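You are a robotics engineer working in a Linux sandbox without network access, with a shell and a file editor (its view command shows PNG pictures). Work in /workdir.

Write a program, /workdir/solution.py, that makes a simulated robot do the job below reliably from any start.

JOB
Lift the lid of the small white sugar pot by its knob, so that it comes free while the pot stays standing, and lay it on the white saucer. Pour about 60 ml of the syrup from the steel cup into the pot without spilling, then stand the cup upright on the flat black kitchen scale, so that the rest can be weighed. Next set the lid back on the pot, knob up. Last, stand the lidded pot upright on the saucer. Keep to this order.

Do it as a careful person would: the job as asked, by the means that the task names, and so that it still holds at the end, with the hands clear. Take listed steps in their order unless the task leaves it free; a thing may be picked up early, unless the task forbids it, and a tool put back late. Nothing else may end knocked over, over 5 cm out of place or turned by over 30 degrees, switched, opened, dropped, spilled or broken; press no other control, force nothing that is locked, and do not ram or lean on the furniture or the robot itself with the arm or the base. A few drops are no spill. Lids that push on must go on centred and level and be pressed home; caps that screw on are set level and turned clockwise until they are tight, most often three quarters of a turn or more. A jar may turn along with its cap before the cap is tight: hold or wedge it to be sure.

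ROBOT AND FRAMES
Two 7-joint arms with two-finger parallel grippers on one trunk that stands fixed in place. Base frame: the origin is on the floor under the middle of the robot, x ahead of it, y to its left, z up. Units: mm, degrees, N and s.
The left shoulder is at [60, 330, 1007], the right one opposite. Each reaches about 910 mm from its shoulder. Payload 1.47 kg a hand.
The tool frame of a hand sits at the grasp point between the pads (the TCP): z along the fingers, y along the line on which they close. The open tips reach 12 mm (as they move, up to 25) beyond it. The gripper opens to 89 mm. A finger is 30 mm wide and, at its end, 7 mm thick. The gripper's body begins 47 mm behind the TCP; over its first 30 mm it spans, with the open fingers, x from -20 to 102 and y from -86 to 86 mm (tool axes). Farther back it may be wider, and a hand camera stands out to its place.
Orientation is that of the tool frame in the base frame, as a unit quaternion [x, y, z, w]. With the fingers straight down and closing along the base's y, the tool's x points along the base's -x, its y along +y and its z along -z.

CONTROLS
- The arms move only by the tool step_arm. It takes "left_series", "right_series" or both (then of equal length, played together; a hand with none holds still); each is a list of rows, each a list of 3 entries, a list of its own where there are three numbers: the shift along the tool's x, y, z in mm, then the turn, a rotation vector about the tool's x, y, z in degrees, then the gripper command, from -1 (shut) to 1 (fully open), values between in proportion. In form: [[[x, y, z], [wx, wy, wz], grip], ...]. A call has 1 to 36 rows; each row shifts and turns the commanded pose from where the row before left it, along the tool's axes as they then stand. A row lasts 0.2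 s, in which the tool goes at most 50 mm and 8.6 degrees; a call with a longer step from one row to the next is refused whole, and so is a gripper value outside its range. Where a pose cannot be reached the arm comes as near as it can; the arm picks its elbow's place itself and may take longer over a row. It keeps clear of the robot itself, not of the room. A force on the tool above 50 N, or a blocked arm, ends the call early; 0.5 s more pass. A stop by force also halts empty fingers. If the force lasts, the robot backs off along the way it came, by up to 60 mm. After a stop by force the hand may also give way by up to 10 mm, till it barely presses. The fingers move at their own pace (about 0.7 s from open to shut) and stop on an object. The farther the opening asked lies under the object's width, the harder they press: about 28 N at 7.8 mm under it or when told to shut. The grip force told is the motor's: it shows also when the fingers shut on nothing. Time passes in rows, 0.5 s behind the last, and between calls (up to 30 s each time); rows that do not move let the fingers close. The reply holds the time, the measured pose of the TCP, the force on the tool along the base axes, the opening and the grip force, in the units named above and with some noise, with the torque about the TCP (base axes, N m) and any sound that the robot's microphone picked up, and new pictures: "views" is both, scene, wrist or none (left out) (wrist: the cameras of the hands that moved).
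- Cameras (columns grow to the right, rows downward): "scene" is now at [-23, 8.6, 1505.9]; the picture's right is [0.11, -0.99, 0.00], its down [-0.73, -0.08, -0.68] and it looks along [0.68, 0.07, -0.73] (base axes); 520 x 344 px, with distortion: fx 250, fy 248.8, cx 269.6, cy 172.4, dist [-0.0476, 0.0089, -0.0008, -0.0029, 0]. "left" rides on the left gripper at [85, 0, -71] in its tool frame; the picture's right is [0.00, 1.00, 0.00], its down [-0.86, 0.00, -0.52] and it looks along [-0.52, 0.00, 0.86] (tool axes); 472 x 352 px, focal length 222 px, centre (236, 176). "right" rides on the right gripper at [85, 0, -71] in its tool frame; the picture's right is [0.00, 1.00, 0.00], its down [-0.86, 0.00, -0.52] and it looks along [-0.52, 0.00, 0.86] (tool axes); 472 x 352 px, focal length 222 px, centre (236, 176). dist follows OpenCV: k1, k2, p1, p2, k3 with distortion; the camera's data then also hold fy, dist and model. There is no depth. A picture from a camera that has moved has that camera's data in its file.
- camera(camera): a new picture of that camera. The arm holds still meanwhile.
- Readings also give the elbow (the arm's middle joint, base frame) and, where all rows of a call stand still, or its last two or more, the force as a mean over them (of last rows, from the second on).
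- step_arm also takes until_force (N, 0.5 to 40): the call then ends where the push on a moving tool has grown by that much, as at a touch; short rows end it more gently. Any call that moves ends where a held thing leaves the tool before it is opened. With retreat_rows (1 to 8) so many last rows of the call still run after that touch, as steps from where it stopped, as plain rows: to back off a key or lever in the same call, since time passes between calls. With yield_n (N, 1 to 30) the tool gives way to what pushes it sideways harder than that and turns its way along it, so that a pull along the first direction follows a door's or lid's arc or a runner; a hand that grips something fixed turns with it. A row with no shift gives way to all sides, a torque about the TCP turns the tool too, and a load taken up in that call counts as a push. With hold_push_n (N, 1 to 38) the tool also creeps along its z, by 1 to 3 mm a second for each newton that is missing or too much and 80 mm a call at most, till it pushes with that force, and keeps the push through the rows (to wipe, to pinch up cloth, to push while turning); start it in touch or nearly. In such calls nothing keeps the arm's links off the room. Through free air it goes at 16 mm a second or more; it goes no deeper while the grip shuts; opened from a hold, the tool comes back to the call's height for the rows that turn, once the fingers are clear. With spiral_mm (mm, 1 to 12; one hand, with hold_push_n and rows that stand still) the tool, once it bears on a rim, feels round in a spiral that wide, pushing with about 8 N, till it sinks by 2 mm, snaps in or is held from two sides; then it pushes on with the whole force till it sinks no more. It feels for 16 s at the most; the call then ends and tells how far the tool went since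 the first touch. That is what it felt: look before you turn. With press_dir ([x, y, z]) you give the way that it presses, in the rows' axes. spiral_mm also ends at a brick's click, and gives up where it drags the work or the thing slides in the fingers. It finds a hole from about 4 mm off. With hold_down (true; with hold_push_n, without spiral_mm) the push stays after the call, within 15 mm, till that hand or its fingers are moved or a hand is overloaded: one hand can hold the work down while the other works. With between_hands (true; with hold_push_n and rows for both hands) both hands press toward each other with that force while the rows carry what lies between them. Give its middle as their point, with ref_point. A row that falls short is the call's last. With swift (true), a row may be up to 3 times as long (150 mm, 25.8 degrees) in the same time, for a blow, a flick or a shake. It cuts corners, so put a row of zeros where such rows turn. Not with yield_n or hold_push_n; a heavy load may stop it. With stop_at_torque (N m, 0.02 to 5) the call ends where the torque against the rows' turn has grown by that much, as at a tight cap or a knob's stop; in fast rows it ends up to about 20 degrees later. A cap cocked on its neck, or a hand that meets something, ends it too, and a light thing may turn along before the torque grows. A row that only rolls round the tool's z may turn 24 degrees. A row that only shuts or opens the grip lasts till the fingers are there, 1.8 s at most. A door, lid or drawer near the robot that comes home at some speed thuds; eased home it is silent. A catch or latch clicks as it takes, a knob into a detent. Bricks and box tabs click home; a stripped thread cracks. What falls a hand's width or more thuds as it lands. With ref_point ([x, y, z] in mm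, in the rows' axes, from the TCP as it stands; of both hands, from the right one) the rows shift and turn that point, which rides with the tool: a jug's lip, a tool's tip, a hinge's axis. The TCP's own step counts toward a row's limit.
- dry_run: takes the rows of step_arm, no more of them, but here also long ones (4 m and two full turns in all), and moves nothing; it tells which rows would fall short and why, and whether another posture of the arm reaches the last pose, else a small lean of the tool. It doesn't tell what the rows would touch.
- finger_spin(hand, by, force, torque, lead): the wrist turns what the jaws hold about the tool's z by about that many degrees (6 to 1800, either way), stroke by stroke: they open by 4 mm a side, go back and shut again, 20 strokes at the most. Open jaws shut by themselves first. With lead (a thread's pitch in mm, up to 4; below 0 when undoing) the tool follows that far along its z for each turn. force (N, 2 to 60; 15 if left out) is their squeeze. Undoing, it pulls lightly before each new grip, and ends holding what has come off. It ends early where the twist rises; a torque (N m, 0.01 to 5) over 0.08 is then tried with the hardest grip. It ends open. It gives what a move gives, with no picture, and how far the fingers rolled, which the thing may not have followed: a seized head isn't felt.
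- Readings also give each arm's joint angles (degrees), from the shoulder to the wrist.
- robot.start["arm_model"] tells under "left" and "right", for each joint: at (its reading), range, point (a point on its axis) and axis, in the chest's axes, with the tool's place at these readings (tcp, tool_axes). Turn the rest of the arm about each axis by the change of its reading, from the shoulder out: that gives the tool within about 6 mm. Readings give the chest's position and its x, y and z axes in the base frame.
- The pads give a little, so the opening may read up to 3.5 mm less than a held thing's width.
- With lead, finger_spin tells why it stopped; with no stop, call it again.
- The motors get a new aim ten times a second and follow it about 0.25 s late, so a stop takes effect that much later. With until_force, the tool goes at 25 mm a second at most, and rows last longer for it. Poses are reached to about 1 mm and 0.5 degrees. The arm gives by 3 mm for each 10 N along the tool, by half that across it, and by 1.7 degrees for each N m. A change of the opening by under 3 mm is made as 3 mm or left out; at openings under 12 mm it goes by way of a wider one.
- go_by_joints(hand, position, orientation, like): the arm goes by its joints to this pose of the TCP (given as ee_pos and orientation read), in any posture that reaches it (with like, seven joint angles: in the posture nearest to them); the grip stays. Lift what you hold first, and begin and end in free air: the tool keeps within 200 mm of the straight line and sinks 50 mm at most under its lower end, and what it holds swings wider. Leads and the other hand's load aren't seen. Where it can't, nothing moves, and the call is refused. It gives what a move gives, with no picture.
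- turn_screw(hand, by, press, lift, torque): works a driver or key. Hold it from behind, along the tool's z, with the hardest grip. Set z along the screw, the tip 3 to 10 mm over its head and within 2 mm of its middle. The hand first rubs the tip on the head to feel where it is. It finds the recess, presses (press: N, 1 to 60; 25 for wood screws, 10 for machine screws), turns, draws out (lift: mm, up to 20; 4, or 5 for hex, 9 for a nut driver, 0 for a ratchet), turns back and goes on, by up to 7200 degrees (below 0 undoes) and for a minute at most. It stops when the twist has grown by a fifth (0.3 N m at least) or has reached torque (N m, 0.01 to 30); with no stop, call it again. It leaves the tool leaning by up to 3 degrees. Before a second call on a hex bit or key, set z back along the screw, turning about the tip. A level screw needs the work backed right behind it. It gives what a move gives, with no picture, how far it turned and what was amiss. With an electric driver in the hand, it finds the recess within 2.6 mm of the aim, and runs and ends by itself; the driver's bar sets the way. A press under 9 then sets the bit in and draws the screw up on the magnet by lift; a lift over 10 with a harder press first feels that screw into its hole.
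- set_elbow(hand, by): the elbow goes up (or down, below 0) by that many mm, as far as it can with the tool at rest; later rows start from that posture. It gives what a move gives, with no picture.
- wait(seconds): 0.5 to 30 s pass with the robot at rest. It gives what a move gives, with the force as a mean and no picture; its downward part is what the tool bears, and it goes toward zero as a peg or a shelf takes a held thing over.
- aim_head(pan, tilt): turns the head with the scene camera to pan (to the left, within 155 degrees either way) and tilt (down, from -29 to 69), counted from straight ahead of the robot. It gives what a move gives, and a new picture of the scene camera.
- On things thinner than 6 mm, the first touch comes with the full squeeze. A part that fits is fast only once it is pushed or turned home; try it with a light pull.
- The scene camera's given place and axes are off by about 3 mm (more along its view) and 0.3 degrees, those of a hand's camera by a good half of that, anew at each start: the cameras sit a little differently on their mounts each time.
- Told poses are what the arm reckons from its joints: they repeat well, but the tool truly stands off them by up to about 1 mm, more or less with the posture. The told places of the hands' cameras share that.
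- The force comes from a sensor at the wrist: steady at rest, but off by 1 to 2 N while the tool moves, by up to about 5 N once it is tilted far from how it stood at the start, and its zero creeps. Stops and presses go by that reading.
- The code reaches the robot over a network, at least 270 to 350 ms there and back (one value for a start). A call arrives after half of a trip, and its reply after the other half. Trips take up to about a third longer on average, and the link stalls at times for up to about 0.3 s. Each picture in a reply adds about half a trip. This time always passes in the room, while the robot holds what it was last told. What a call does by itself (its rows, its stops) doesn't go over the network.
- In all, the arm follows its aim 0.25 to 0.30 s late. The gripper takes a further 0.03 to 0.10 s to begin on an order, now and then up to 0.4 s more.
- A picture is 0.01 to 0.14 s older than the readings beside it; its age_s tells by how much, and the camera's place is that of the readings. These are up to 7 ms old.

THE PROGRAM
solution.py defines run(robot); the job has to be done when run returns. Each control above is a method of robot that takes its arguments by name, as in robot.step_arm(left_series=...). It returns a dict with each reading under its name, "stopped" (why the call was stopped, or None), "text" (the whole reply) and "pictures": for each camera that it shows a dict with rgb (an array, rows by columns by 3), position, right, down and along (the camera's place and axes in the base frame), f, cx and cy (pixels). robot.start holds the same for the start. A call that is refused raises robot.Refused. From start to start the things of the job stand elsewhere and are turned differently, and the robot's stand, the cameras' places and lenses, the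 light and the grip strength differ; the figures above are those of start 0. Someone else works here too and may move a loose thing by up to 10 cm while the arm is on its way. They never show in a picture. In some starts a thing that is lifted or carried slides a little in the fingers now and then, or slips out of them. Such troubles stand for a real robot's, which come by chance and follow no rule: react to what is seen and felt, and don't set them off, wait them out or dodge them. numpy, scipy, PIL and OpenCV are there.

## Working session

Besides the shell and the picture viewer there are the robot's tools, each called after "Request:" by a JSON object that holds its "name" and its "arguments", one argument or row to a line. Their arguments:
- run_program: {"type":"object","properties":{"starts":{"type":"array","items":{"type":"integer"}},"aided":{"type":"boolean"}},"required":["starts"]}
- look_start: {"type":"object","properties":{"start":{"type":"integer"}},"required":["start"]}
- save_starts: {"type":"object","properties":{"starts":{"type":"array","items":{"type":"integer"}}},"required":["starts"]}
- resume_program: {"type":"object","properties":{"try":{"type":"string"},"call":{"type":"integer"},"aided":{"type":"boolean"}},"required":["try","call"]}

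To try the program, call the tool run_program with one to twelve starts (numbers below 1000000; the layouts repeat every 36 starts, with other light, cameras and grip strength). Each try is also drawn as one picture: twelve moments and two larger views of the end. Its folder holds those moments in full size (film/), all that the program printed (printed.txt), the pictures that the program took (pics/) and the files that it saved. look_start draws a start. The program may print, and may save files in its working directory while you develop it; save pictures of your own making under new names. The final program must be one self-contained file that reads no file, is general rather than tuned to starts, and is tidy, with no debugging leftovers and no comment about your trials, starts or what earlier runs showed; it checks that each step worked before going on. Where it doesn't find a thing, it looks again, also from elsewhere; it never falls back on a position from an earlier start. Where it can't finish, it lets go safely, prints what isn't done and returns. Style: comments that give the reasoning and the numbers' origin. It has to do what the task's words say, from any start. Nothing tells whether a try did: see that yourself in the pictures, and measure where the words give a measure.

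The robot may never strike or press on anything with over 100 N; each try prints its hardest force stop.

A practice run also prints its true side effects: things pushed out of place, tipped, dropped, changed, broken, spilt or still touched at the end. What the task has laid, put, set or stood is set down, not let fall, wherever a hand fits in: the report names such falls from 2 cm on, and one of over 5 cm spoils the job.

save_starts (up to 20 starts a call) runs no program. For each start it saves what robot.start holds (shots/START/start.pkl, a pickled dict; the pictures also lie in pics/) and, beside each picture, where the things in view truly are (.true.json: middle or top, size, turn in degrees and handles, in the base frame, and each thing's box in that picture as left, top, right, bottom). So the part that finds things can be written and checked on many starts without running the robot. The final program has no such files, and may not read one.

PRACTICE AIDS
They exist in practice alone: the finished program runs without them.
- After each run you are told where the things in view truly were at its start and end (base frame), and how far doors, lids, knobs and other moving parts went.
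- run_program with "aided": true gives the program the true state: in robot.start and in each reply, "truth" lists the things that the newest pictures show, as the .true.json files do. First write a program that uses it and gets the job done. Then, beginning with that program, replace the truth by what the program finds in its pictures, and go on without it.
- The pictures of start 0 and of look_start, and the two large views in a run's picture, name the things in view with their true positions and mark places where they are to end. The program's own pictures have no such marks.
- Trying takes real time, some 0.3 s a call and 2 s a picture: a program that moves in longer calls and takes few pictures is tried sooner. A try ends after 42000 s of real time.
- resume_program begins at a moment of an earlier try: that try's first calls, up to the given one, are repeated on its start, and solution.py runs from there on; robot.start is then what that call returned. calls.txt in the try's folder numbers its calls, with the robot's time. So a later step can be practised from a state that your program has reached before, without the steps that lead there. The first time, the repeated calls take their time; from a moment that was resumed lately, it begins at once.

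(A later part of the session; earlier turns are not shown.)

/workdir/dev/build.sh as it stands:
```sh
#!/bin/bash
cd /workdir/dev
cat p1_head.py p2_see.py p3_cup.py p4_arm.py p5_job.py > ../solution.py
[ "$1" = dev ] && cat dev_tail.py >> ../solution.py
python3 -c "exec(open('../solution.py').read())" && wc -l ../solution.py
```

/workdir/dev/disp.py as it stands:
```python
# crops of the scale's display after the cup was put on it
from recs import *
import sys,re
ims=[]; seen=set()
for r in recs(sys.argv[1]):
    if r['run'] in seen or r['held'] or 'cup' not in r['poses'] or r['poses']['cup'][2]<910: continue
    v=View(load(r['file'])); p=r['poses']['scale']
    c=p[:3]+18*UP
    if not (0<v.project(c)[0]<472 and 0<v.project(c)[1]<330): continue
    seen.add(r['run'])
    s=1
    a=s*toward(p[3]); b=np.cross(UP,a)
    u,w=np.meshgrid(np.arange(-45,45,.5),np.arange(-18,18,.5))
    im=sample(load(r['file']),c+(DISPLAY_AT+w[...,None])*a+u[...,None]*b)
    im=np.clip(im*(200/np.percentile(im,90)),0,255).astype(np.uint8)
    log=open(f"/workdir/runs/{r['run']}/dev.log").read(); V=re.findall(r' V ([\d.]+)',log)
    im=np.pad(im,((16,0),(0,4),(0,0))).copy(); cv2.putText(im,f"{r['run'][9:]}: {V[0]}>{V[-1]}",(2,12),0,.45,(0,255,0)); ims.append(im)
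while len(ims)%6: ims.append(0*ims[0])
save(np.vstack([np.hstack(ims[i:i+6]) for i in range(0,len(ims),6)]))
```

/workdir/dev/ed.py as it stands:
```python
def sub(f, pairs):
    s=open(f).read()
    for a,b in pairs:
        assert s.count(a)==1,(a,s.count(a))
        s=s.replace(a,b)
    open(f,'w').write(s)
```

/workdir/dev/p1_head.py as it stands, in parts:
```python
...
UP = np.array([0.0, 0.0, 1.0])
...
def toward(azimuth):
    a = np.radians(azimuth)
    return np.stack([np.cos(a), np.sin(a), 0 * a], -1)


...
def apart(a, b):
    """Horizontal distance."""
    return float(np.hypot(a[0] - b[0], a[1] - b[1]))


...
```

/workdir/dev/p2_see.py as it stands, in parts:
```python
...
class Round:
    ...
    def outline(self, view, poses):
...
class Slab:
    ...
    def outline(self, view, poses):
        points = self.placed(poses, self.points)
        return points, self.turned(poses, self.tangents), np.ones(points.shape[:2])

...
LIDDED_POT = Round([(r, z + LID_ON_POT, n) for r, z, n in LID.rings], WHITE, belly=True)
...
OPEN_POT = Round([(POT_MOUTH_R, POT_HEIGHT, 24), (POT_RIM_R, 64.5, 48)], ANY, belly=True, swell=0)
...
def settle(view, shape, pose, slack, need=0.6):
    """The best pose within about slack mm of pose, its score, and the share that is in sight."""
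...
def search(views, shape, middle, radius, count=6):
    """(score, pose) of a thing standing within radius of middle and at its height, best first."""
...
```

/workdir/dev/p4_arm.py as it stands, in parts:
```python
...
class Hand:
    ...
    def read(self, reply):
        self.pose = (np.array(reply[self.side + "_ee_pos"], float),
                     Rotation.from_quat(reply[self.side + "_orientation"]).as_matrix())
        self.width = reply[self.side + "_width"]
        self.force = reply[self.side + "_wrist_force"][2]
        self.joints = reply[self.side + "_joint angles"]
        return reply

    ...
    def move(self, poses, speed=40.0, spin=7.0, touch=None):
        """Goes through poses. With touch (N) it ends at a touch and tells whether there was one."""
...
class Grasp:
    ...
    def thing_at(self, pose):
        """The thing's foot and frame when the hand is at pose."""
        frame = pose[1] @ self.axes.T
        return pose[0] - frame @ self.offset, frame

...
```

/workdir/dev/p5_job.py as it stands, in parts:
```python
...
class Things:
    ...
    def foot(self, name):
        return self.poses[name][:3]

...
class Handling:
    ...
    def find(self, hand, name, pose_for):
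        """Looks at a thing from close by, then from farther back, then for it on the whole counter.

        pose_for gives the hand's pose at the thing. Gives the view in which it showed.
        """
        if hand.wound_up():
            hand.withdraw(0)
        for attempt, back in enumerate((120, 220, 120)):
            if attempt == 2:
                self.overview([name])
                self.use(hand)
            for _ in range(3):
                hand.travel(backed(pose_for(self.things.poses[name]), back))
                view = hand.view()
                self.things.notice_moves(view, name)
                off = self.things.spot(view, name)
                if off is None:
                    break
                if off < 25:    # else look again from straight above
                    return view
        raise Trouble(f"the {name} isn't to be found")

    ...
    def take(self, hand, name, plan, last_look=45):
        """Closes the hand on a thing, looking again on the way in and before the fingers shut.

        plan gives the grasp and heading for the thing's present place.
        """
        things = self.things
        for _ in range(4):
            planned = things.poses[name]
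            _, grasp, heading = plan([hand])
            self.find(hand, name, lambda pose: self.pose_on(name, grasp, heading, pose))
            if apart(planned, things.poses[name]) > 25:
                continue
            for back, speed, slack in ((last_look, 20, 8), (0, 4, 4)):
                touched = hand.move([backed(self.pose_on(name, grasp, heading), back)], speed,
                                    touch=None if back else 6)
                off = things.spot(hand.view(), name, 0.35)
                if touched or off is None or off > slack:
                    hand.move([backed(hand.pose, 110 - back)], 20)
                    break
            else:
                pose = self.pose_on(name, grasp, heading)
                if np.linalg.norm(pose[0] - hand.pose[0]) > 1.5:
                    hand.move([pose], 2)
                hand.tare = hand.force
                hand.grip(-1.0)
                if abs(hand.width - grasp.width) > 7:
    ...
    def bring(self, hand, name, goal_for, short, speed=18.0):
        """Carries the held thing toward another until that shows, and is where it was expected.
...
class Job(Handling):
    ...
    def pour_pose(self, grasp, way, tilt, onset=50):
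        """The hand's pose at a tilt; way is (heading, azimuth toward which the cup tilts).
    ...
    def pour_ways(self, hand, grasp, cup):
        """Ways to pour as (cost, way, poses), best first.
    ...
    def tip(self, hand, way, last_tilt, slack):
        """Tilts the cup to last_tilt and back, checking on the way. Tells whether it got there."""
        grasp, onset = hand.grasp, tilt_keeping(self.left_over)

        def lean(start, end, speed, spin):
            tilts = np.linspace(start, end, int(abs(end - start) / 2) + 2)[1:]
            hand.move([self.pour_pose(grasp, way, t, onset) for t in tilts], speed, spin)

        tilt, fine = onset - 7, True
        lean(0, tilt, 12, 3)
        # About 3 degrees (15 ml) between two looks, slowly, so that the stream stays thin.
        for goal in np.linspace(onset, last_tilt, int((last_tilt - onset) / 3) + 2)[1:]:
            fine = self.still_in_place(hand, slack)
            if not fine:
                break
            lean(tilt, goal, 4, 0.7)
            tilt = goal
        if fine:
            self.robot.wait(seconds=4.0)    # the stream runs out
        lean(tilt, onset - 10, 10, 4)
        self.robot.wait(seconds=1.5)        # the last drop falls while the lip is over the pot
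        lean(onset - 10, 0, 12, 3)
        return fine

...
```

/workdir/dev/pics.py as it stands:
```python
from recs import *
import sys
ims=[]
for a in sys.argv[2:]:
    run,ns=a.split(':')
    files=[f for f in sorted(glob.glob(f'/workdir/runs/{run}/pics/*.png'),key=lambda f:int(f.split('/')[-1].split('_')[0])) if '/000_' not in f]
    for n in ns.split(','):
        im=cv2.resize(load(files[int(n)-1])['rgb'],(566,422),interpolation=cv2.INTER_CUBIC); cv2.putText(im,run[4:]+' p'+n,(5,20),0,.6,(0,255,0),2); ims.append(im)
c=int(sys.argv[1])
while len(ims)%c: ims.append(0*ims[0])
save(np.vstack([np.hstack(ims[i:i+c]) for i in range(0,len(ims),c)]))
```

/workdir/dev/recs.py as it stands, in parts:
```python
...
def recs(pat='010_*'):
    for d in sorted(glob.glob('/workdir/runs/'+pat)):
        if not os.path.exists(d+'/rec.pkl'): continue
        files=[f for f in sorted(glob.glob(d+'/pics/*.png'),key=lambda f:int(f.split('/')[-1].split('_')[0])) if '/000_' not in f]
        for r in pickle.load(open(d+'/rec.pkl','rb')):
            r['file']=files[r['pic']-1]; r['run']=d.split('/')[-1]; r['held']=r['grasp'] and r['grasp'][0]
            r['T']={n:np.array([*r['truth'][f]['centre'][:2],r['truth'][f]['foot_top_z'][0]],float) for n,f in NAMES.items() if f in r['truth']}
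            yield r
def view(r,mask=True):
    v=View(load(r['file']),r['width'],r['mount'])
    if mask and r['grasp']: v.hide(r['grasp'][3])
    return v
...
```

View /tmp/a.png

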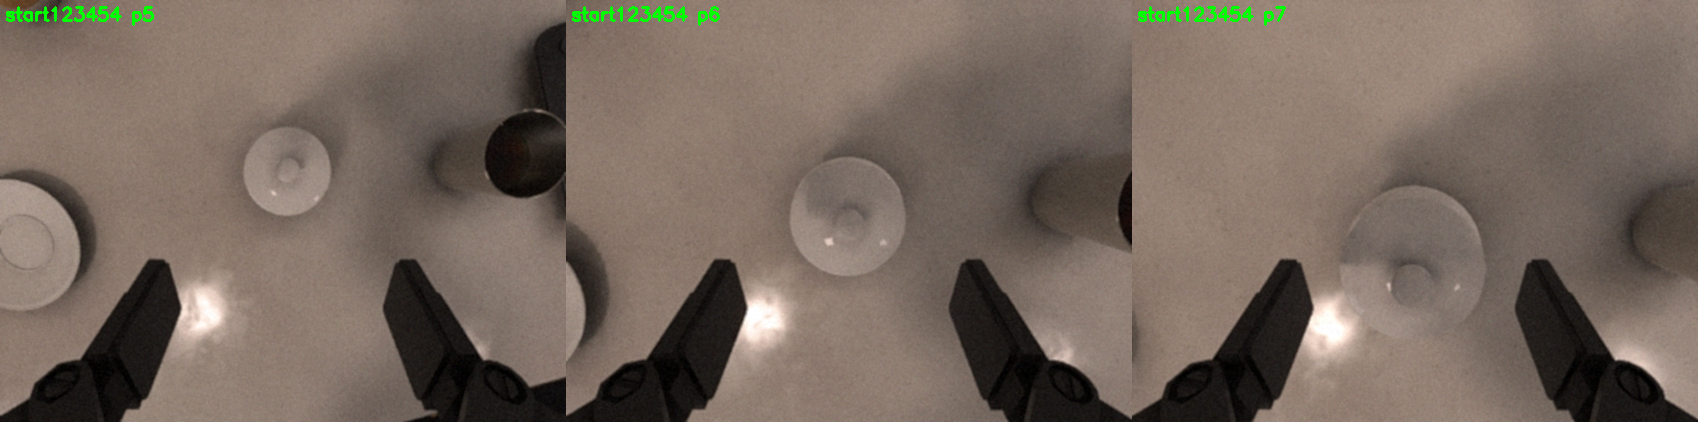

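```bash
cd /workdir; python3 - <<'E'
import re,glob,collections
rows=[]
for d in sorted(glob.glob('runs/01[4-9]_*')+glob.glob('runs/02*')):
    try: L=open(d+'/dev.log').read().splitlines()
    except: continue
    for i,l in enumerate(L):
        m=re.search(r'p(\d+) spot (\w+) off (\S+) .* sc (\S+) seen (\S+)(.*)',l)
        if m:
            e=re.search(r'err (\S+)',m[6])
            rows.append((float(m[4]),m[2],d[5:],m[1],m[3],m[5],e and e[1], 'grip' in L[i+1] if i+1<len(L) else 0))
rows.sort()
print(len(rows))
seen=collections.Counter()
for r in rows:
    if r[0]<0.6:
        seen[r[2]]+=1
        if seen[r[2]]<=4: print(r)
E
```

```text
1689
(0.0, 'pot', '014_start47', '46', 'None', '9.00', '4.9', False)
(0.0, 'pot', '014_start47', '57', 'None', '9.00', '4.9', False)
(0.0, 'pot', '014_start47', '58', 'None', '9.00', '4.9', False)
(0.0, 'pot', '014_start47', '69', 'None', '9.00', '4.9', False)
(0.28, 'pot', '016_start63', '49', 'None', '1.00', '38.3', False)
(0.3, 'pot', '016_start63', '48', 'None', '0.89', '38.3', False)
(0.35, 'pot', '022_start123454', '10', 'None', '1.00', '2.4', False)
(0.37, 'pot', '022_start123454', '16', 'None', '1.00', '2.2', False)
(0.37, 'pot', '022_start123454', '36', 'None', '1.00', '2.1', False)
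(0.37, 'pot', '022_start123454', '39', 'None', '1.00', '2.0', False)
(0.39, 'pot', '015_start44', '35', 'None', '9.00', '1.8', False)
(0.42, 'pot', '016_start63', '47', 'None', '1.00', '38.3', False)
(0.45, 'pot', '016_start63', '36', 'None', '0.68', '8.2', False)
(0.45, 'pot', '016_start64', '7', '0.2', '1.00', '1.8', True)
(0.46, 'pot', '016_start64', '34', '0.2', '1.00', '1.6', False)
(0.46, 'pot', '016_start69', '40', '0.9', '1.00', '1.7', False)
(0.46, 'pot', '017_start63', '1', 'None', '0.67', '8.0', False)
(0.47, 'pot', '014_start52', '35', '0.5', '0.60', '1.9', True)
(0.48, 'pot', '014_start49', '34', '2.1', '1.00', '2.3', False)
(0.48, 'pot', '014_start52', '15', '2.6', '0.87', '0.6', False)
(0.48, 'pot', '016_start67', '34', '0.3', '1.00', '0.3', False)
(0.49, 'pot', '015_start53', '36', '0.6', '0.56', '1.0', True)
(0.49, 'pot', '016_start47', '39', '1.9', '0.65', '2.7', True)
(0.49, 'pot', '016_start66', '39', '0.9', '1.00', '2.3', False)
(0.49, 'pot', '017_start63', '22', '0.6', '0.57', '1.8', True)
(0.49, 'pot', '021_start79', '34', '2.2', '0.66', '1.5', True)
(0.5, 'pot', '021_start79', '33', '0.5', '1.00', '0.7', False)
(0.51, 'pot', '016_start66', '40', '0.4', '0.57', '2.2', True)
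(0.51, 'pot', '016_start69', '41', '0.7', '0.63', '2.5', True)
(0.51, 'pot', '019_start63', '16', '94.0', '1.00', '143.8', False)
(0.51, 'pot', '019_start63', '17', '18.1', '1.00', '129.2', False)
(0.52, 'pot', '019_start63', '15', '36.4', '0.38', '36.9', False)
(0.52, 'pot', '021_start80', '41', '2.4', '0.68', '2.9', True)
(0.53, 'pot', '014_start50', '34', '0.2', '0.62', '1.1', True)
(0.53, 'pot', '015_start47', '49', '2.3', '0.62', '3.1', True)
(0.53, 'pot', '016_start64', '35', '2.9', '0.61', '3.0', True)
(0.53, 'pot', '021_start76', '34', '2.7', '0.54', '2.5', True)
(0.53, 'pot', '021_start77', '37', '0.5', '0.58', '1.8', True)
(0.53, 'pot', '021_start78', '35', '2.1', '0.61', '2.3', True)
(0.54, 'pot', '014_start2', '34', '2.7', '0.61', '2.2', True)
(0.54, 'pot', '016_start67', '15', '0.9', '0.79', '0.7', False)
(0.54, 'pot', '022_start777778', '37', '0.5', '0.60', '0.2', True)
(0.55, 'pot', '015_start44', '34', '0.1', '0.61', '1.3', True)
(0.55, 'pot', '015_start54', '38', '0.3', '0.66', '1.6', True)
(0.55, 'pot', '015_start58', '48', '1.0', '0.56', '6.4', True)
(0.55, 'pot', '021_start71', '36', '2.5', '0.59', '3.6', True)
(0.55, 'pot', '022_start7052', '36', '0.1', '0.69', '0.8', True)
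(0.56, 'pot', '015_start56', '36', '0.4', '1.00', '0.7', False)
(0.56, 'pot', '015_start61', '37', '0.7', '0.60', '1.0', True)
(0.56, 'pot', '016_start44', '35', '0.4', '0.66', '3.5', True)
(0.56, 'pot', '021_start70', '35', '0.5', '0.58', '3.0', True)
(0.56, 'pot', '022_start3004', '40', '2.3', '0.59', '3.7', True)
(0.56, 'pot', '022_start6036', '41', '0.2', '1.00', '1.8', False)
(0.56, 'pot', '022_start7052', '7', '0.1', '1.00', '0.8', True)
(0.57, 'pot', '016_start58', '35', '2.5', '0.50', '2.2', True)
(0.57, 'pot', '021_start72', '37', '1.9', '0.62', '2.0', True)
(0.57, 'pot', '021_start79', '15', '0.4', '0.85', '0.9', False)
(0.57, 'pot', '021_start80', '40', '0.3', '1.00', '0.6', False)
(0.57, 'pot', '022_start3004', '39', '0.4', '1.00', '1.5', False)
(0.58, 'pot', '014_start49', '7', '0.0', '1.00', '0.8', True)
(0.58, 'pot', '014_start51', '38', '0.7', '0.59', '0.9', True)
(0.58, 'pot', '015_start53', '15', '2.4', '0.83', '1.9', False)
(0.58, 'pot', '015_start54', '15', '1.5', '0.91', '0.5', False)
(0.58, 'pot', '015_start54', '37', '0.1', '1.00', '1.6', False)
(0.58, 'pot', '015_start56', '37', '0.3', '0.64', '0.4', True)
(0.58, 'pot', '016_start47', '15', '0.9', '0.75', '0.8', False)
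(0.58, 'pot', '016_start67', '35', '2.3', '0.60', '2.4', True)
(0.58, 'pot', '021_start71', '35', '0.1', '1.00', '1.2', False)
(0.58, 'pot', '021_start73', '34', '2.4', '0.61', '1.3', True)
(0.59, 'pot', '016_start67', '7', '0.4', '1.00', '1.7', True)
(0.59, 'pot', '021_start70', '34', '1.8', '1.00', '3.1', False)
(0.59, 'pot', '021_start75', '35', '0.4', '0.58', '0.7', True)
(0.59, 'pot', '021_start78', '34', '0.4', '1.00', '0.3', False)
(0.59, 'pot', '022_start6036', '42', '2.5', '0.63', '2.9', True)
(0.59, 'pot', '022_start7052', '35', '0.3', '1.00', '0.8', False)
(0.59, 'pot', '022_start90017', '37', '0.1', '0.60', '1.0', True)
(0.59, 'saucer', '017_start63', '19', '6.2', '1.00', '4.0', False)
```

```bash
cd /workdir/dev; cat > t26.py <<'E'
from recs import *
from multiprocessing import Pool
R=[r for r in recs('02[12]_*') if not r['held'] and 'pot' in r['poses'] and 'pot' in r['T']]
def f(r):
    v=view(r); p=r['poses']['pot']
    d=np.linalg.norm(v.eye-p[:3]-65*UP)
    if d>215 or apart(v.tcp,p)>60: return None
    sh=OPEN_POT if r['open'] else LIDDED_POT
    true=settle(v,sh,p,7,0.35)[1]
    fs=[]
    for rad in (15,25,45,70,100):
        for az in range(0,360,60):
            q=p.copy(); q[:3]+=rad*toward(az+rad)
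            _,s,seen=settle(v,sh,q,7,0.35)
            fs.append((rad,s))
    fs=np.array(fs)
    return [d,true]+[fs[fs[:,0]==rad,1].max() for rad in (15,25,45,70,100)]
with Pool(8) as P: A=np.array([a for a in P.map(f,R) if a])
np.set_printoptions(precision=2)
print(len(A)); print(np.percentile(A,[0,5,50,90,99,100],axis=0))
E
time python3 t26.py
```

```text
178
[[100.86   0.34   0.23   0.11   0.05   0.05   0.07]
 [103.8    0.39   0.29   0.12   0.07   0.08   0.09]
 [152.6    0.7    0.48   0.21   0.12   0.13   0.14]
 [201.37   0.9    0.9    0.32   0.24   0.2    0.26]
 [208.27   0.95   0.95   0.42   0.28   0.27   0.4 ]
 [212.09   0.97   0.97   0.44   0.3    0.28   0.51]]
real	1m26.826s
user	2m39.820s
sys	0m10.236s
```

```bash
cd /workdir; python3 - <<'E'
import re,glob,collections
import numpy as np
D=collections.defaultdict(list)
for d in sorted(glob.glob('runs/01[4-6]_*')+glob.glob('runs/02[12]*')):
    try: L=open(d+'/dev.log').read().splitlines()
    except: continue
    for i,l in enumerate(L):
        t=d[5:].replace('start','')+':'+(re.search(r' p(\d+)',l) or [0,''])[1]
        if m:=re.search(r'still_in_place (\w+) rim (\S+) sc (\S+) tilt \S+ pot (\S+)',l):
            D['rimsc'].append((float(m[3]),t)); D['potdark'].append((float(m[4]),t))
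        if m:=re.search(r'read_cup .* sc (\S+) (\S+)',l):
            D['cuprim'].append((float(m[1]),t)); D['cuplevel'].append((float(m[2]),t))
        if m:=re.search(r'find_held_lid .* sc (\S+)',l): D['heldlid'].append((float(m[1]),t))
        if m:=re.search(r'looks_open (\w+) (\S+)',l): D['open'+m[1]].append((float(m[2])*(1 if m[1]=='True' else -1),t))
        if m:=re.search(r'spot (\w+) off (\S+) .* sc (\S+) seen (\S+)',l):
            nxt=L[i+1] if i+1<len(L) else ''
            k='held' if ('find_held' in nxt or 'read_cup' in nxt) else 'free'
            if m[1]!='pot' or k=='held': D[m[1]+k].append((float(m[3]),t))
for k,v in D.items(): print(k,len(v),sorted(v)[:7])
E
```

```text
saucerfree 201 [(0.8, '016_67:37'), (0.81, '015_54:40'), (0.81, '022_3004:42'), (0.82, '021_76:36'), (0.83, '014_51:40'), (0.83, '016_44:37'), (0.84, '014_52:37')]
saucerheld 94 [(0.87, '016_64:8'), (0.87, '022_7052:8'), (0.88, '022_123454:60'), (0.89, '015_61:38'), (0.89, '015_61:8'), (0.89, '021_79:35'), (0.89, '022_123454:90')]
heldlid 162 [(0.33, '014_47:43'), (0.53, '016_64:30'), (0.54, '016_63:36'), (0.54, '016_64:36'), (0.54, '016_66:35'), (0.57, '016_66:33'), (0.58, '016_66:34')]
lidfree 205 [(0.61, '016_63:42'), (0.67, '015_44:40'), (0.72, '021_76:28'), (0.73, '015_61:30'), (0.76, '016_67:9'), (0.76, '022_123454:61'), (0.77, '014_49:27')]
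openTrue 48 [(0.93, '022_7052:10'), (0.95, '016_58:10'), (0.95, '016_66:10'), (0.96, '014_44:10'), (0.96, '014_5:10'), (0.96, '015_58:10'), (0.96, '015_61:10')]
scalefree 97 [(0.81, '014_52:25'), (0.82, '014_52:11'), (0.87, '015_53:25'), (0.89, '014_47:32'), (0.89, '016_69:11'), (0.9, '015_53:11'), (0.9, '015_58:11')]
cupfree 199 [(0.72, '014_52:14'), (0.84, '015_53:14'), (0.84, '016_66:27'), (0.85, '014_49:25'), (0.87, '016_64:25'), (0.87, '021_78:25'), (0.87, '022_6036:32')]
potheld 123 [(0.48, '014_52:15'), (0.54, '016_67:15'), (0.56, '022_123454:67'), (0.57, '021_79:15'), (0.58, '015_53:15'), (0.58, '015_54:15'), (0.58, '016_47:15')]
cuprim 191 [(0.55, '021_70:16'), (0.88, '021_80:30'), (0.89, '021_80:19'), (0.89, '021_80:26'), (0.89, '021_80:28'), (0.9, '015_54:27'), (0.9, '021_80:16')]
cuplevel 191 [(0.85, '016_67:16'), (0.85, '021_70:17'), (0.86, '021_70:16'), (0.86, '021_70:24'), (0.87, '015_44:16'), (0.87, '016_47:16'), (0.87, '016_64:16')]
rimsc 262 [(0.35, '022_6036:17'), (0.88, '021_80:17'), (0.88, '021_80:22'), (0.88, '021_80:25'), (0.89, '021_80:18'), (0.89, '021_80:23'), (0.89, '021_80:24')]
potdark 262 [(0.35, '022_6036:17'), (0.57, '015_61:20'), (0.57, '015_61:21'), (0.58, '015_59:21'), (0.58, '016_44:21'), (0.6, '022_777778:21'), (0.61, '016_58:20')]
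scaleheld 49 [(0.8, '014_50:22'), (0.82, '014_52:23'), (0.83, '015_47:37'), (0.83, '015_61:23'), (0.84, '014_47:30'), (0.84, '015_53:23'), (0.84, '016_69:29')]
openFalse 48 [(-0.04, '014_2:30'), (-0.04, '022_5020:30'), (-0.03, '014_50:30'), (-0.03, '014_52:31'), (-0.03, '015_56:33'), (-0.03, '016_67:31'), (-0.03, '021_72:33')]
```

```bash
cd /workdir/dev; python3 - <<'E'
from ed import sub
sub('p5_job.py',[
("""        things = self.things
        for _ in range(4):
            planned = things.poses[name]
""","""        things, lost = self.things, False
        for _ in range(4):
            planned = things.poses[name]
"""),
("""            if apart(planned, things.poses[name]) > 25:
                continue
""","""            moved = apart(planned, things.poses[name])
            # If it was lost from sight and yet hasn't moved, the hand's shadow blurs its outline.
            shaded, lost = lost and moved < 5, False
            if moved > 25:
                continue
"""),
("""                if touched or off is None or off > slack:
""","""                lost = off is None
                if touched or (not shaded if lost else off > slack):
"""),
("""        def lean(start, end, speed, spin):
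            tilts = np.linspace(start, end, int(abs(end - start) / 2) + 2)[1:]
            hand.move([self.pour_pose(grasp, way, t, onset) for t in tilts], speed, spin)
""","""        def lean(start, end, speed, spin, up=0):
            tilts = np.linspace(start, end, int(abs(end - start) / 2) + 2)[1:]
            poses = [self.pour_pose(grasp, way, t, onset) for t in tilts]
            hand.move([(place + up * UP, axes) for place, axes in poses], speed, spin)
"""),
("""        lean(onset - 10, 0, 12, 3)
""","""        lean(onset - 10, 0, 12, 3, 0 if fine else 14)    # it may have slid down in the fingers
"""),
("""        for _ in range(4):
            ways = self.pour_ways(hand, hand.grasp, hand.grasp.thing_at(hand.pose)[0])
""","""        shaded = False
        for _ in range(4):
            ways = self.pour_ways(hand, hand.grasp, hand.grasp.thing_at(hand.pose)[0])
"""),
("""            if off is None:
                self.bring(hand, "pot", lambda: self.things.foot("pot"), 110, 14)
            elif off < 6:
                return way
""","""            if off is None and not shaded:
                last = self.things.foot("pot")
                self.bring(hand, "pot", lambda: self.things.foot("pot"), 110, 14)
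                shaded = apart(last, self.things.foot("pot")) < 5    # so it was there all along
            elif off is None or off < 6:
                return way
"""),
])
E
./build.sh dev; cut -c1-170 ../runs/022_start1018/dev.log | grep -v "spot\|still_in_place True" ; python3 disp.py '022_*'
```

```text
1592 ../solution.py
12s c7 p3 overview cup[710.5 -92.5 900.   -1. ] saucer[774.1 417.7 900.    0.1] scale[ 709.4 -268.1  900.     0.1] pot[758.5  99.7 900.   -0.8]
46s c20 p7 grip w 19.7 z 1007.2
48s c21 p7 take left lid w 19.7 gf 23.6 pitch 25 spare 51 q [14.5, 35.0, 5.7, 69.0, -4.3, 51.6, 2.3] mount [ 2.4 -0.1 -0.4]
53s c23 p8 find_held_lid shift [ 0.2 -0.5 -5. ] sc 0.95 foot [774.5 417.9 926.5] w [19.1] T[775, 418, 926]t1
60s c25 p8 lower lid over 0.6 dxy [ 0.5 -0.4] F [0.2, -0.1, 0.7] w 19.1
71s c31 p10 looks_open True 0.96
71s c32 p10 dry right hand would fall short: row 5, 6, 7, 8 (row 5: the arm would meet the other arm; short by 8.0 mm and 4.0 degrees; another posture of the arm reaches 
71s c33 p10 dry right hand would fall short: row 5, 6, 7, 8 (row 5: the arm would meet the other arm; short by 13.0 mm and 7.0 degrees; another posture of the arm reaches
71s c34 p10 dry right hand would fall short: row 6, 7, 8 (row 6: the arm would meet the other arm; short by 4.0 mm and 11.0 degrees; another posture of the arm reaches th
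92s c45 p14 grip w 68.4 z 943.8
94s c46 p14 take left cup w 68.4 gf 23.9 pitch 58 spare 128 q [1.2, 44.0, 35.6, 95.6, -18.1, -7.1, -12.5] mount [ 2.4 -0.1 -0.4]
102s c51 p16 read_cup shift [-1.3 -0.1  1.2] tilt [-1.4 -0.3] depth 36.2 V 150.5 sc 0.98 0.94 foot [729.2   9.6 911.4] T[728, 10, 910]t1
112s c55 p18 still_in_place False rim 3.2 sc 0.99 tilt 50.8 pot 0.99 lip z 1008 q6 15.8 T[744, 49, 944]t51
122s c58 p18 tip False way [ 6.8 71.8] radial -18 to 60.2
124s c60 p19 read_cup shift [ 2.9 -0.2  0.2] tilt [ 1.8 -0.4] depth 36.1 V 150.9 sc 0.98 0.95 foot [730.2   9.4 908.6] T[732, 10, 906]t2
131s c65 p21 read_cup shift [-0.  -0.4 -0.1] tilt [0.1 0. ] depth 36.1 V 150.9 sc 0.98 0.96 foot [730.3   9.2 910.8] T[731, 10, 910]t0
164s c80 p26 tip True way [ 6.8 71.8] radial -18 to 60.2
167s c82 p27 read_cup shift [4.2 1.3 1.1] tilt [4.  0.7] depth 51.6 V 98.4 sc 0.98 0.96 foot [729.    8.5 909.3] T[732, 10, 905]t5
173s c85 p28 read_cup shift [-0.2  0.8  0.7] tilt [0.3 0. ] depth 51.6 V 98.4 sc 0.98 0.96 foot [730.    8.6 911.9] T[731, 9, 911]t1
200s c92 p29 tip True way [ 6.8 71.8] radial -18 to 60.2
202s c94 p30 read_cup shift [ 0.4 -1.1 -0.5] tilt [-0.2  0. ] depth 52.4 V 95.9 sc 0.98 0.96 foot [730.4   8.5 908.2] T[731, 9, 907]t0
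228s c101 p31 tip True way [ 6.8 71.8] radial -18 to 61.3
231s c103 p32 read_cup shift [0.5 0.7 0.2] tilt [ 0.1 -0.2] depth 53.8 V 91.5 sc 0.98 0.96 foot [730.1  10.5 907.1] T[730, 11, 906]t1
244s c108 p34 read_cup shift [-1.  -0.5 -1.3] tilt [0.1 0.1] depth 53.6 V 91.9 sc 1.00 0.94 foot [ 664.5 -245.6  931.2] T[665, -245, 931]t1
251s c110 p34 lower cup over -0.0 dxy [-0.2 -0.5] F [1.3, -0.8, 0.9] w 67.3
285s c127 p39 grip w 19.1 z 955.4
287s c128 p39 take left lid w 19.1 gf 23.6 pitch 25 spare 86 q [21.0, 37.8, -38.4, 81.3, 32.0, 44.8, -17.4] mount [ 2.4 -0.1 -0.4]
295s c131 p40 find_held_lid shift [ 0.1 -0.5  0.2] sc 0.80 foot [687.1 123.2 975.9] w [19.1] T[688, 124, 975]t1
303s c133 p40 lower lid over 0.3 dxy [ 0.8 -0.1] F [0.3, 0.0, 1.1] w 19.1
309s c137 p41 looks_open False 0.01
330s c148 p45 grip w 85.5 z 955.3
332s c149 p45 take left pot w 85.3 gf 23.6 pitch 25 spare 62 q [18.3, 37.5, -0.1, 73.7, 0.1, 43.5, 0.0] mount [ 2.4 -0.1 -0.4]
345s c157 p46 find_held_lid shift [ 1.2  0.9 -2.1] sc 0.84 foot [755.6 416.2 997. ] w [84.4] T[757, 416, 994]t3
354s c159 p46 lower pot over 2.0 dxy [0.6 0.7] F [0.1, 0.2, -1.7] w 84.1
Done, with about 59 ml poured.
```

View /tmp/a.png

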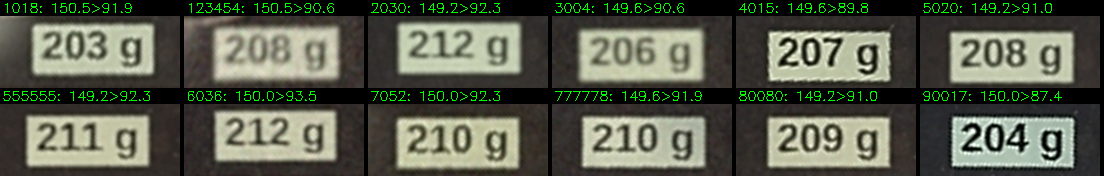

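```bash
cd /workdir/dev; cat disp.py; python3 pics.py 3 022_start1018:33,34,35; ls ../runs/022_start1018 ../runs/022_start1018/film; grep -n "p3[4-7] " ../runs/022_start1018/dev.log | cut -c1-160
```

```text
# crops of the scale's display after the cup was put on it
from recs import *
import sys,re
ims=[]; seen=set()
for r in recs(sys.argv[1]):
    if r['run'] in seen or r['held'] or 'cup' not in r['poses'] or r['poses']['cup'][2]<910: continue
    v=View(load(r['file'])); p=r['poses']['scale']
    c=p[:3]+18*UP
    if not (0<v.project(c)[0]<472 and 0<v.project(c)[1]<330): continue
    seen.add(r['run'])
    s=1
    a=s*toward(p[3]); b=np.cross(UP,a)
    u,w=np.meshgrid(np.arange(-45,45,.5),np.arange(-18,18,.5))
    im=sample(load(r['file']),c+(DISPLAY_AT+w[...,None])*a+u[...,None]*b)
    im=np.clip(im*(200/np.percentile(im,90)),0,255).astype(np.uint8)
    log=open(f"/workdir/runs/{r['run']}/dev.log").read(); V=re.findall(r' V ([\d.]+)',log)
    im=np.pad(im,((16,0),(0,4),(0,0))).copy(); cv2.putText(im,f"{r['run'][9:]}: {V[0]}>{V[-1]}",(2,12),0,.45,(0,255,0)); ims.append(im)
while len(ims)%6: ims.append(0*ims[0])
save(np.vstack([np.hstack(ims[i:i+6]) for i in range(0,len(ims),6)]))
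../runs/022_start1018:
calls.txt
dev.log
film
film.png
pics
printed.txt
q.log
rec.pkl
solution.py

../runs/022_start1018/film:
00_0s.png
01_25s.png
02_53s.png
03_72s.png
04_92s.png
05_115s.png
06_149s.png
07_181s.png
08_214s.png
09_255s.png
10_319s.png
11_364s.png
47:244s c108 p34 read_cup shift [-1.  -0.5 -1.3] tilt [0.1 0.1] depth 53.6 V 91.9 sc 1.00 0.94 foot [ 664.5 -245.6  931.2] T[665, -245, 931]t1
48:251s c110 p34 lower cup over -0.0 dxy [-0.2 -0.5] F [1.3, -0.8, 0.9] w 67.3
49:266s c116 p35 spot scale off 0.2 [ 709.  -269.9  900.    -0.1] sc 0.91 seen 0.94 T[710, -270, 900]t0 err 1.0
50:266s c116 p35 spot cup off 1.1 [ 689.9 -270.1  918.     0. ] sc 0.95 seen 1.00 T[691, -270, 918]t0 err 1.1
51:272s c119 p36 spot pot off 0.8 [758.9  99.8 900.    0. ] sc 0.94 seen 1.00 T[760, 100, 900]t0 err 1.1
52:276s c122 p37 spot lid off 0.4 [774.5 417.4 906.1   0. ] sc 0.86 seen 1.00 T[775, 418, 906]t0 err 0.8
```

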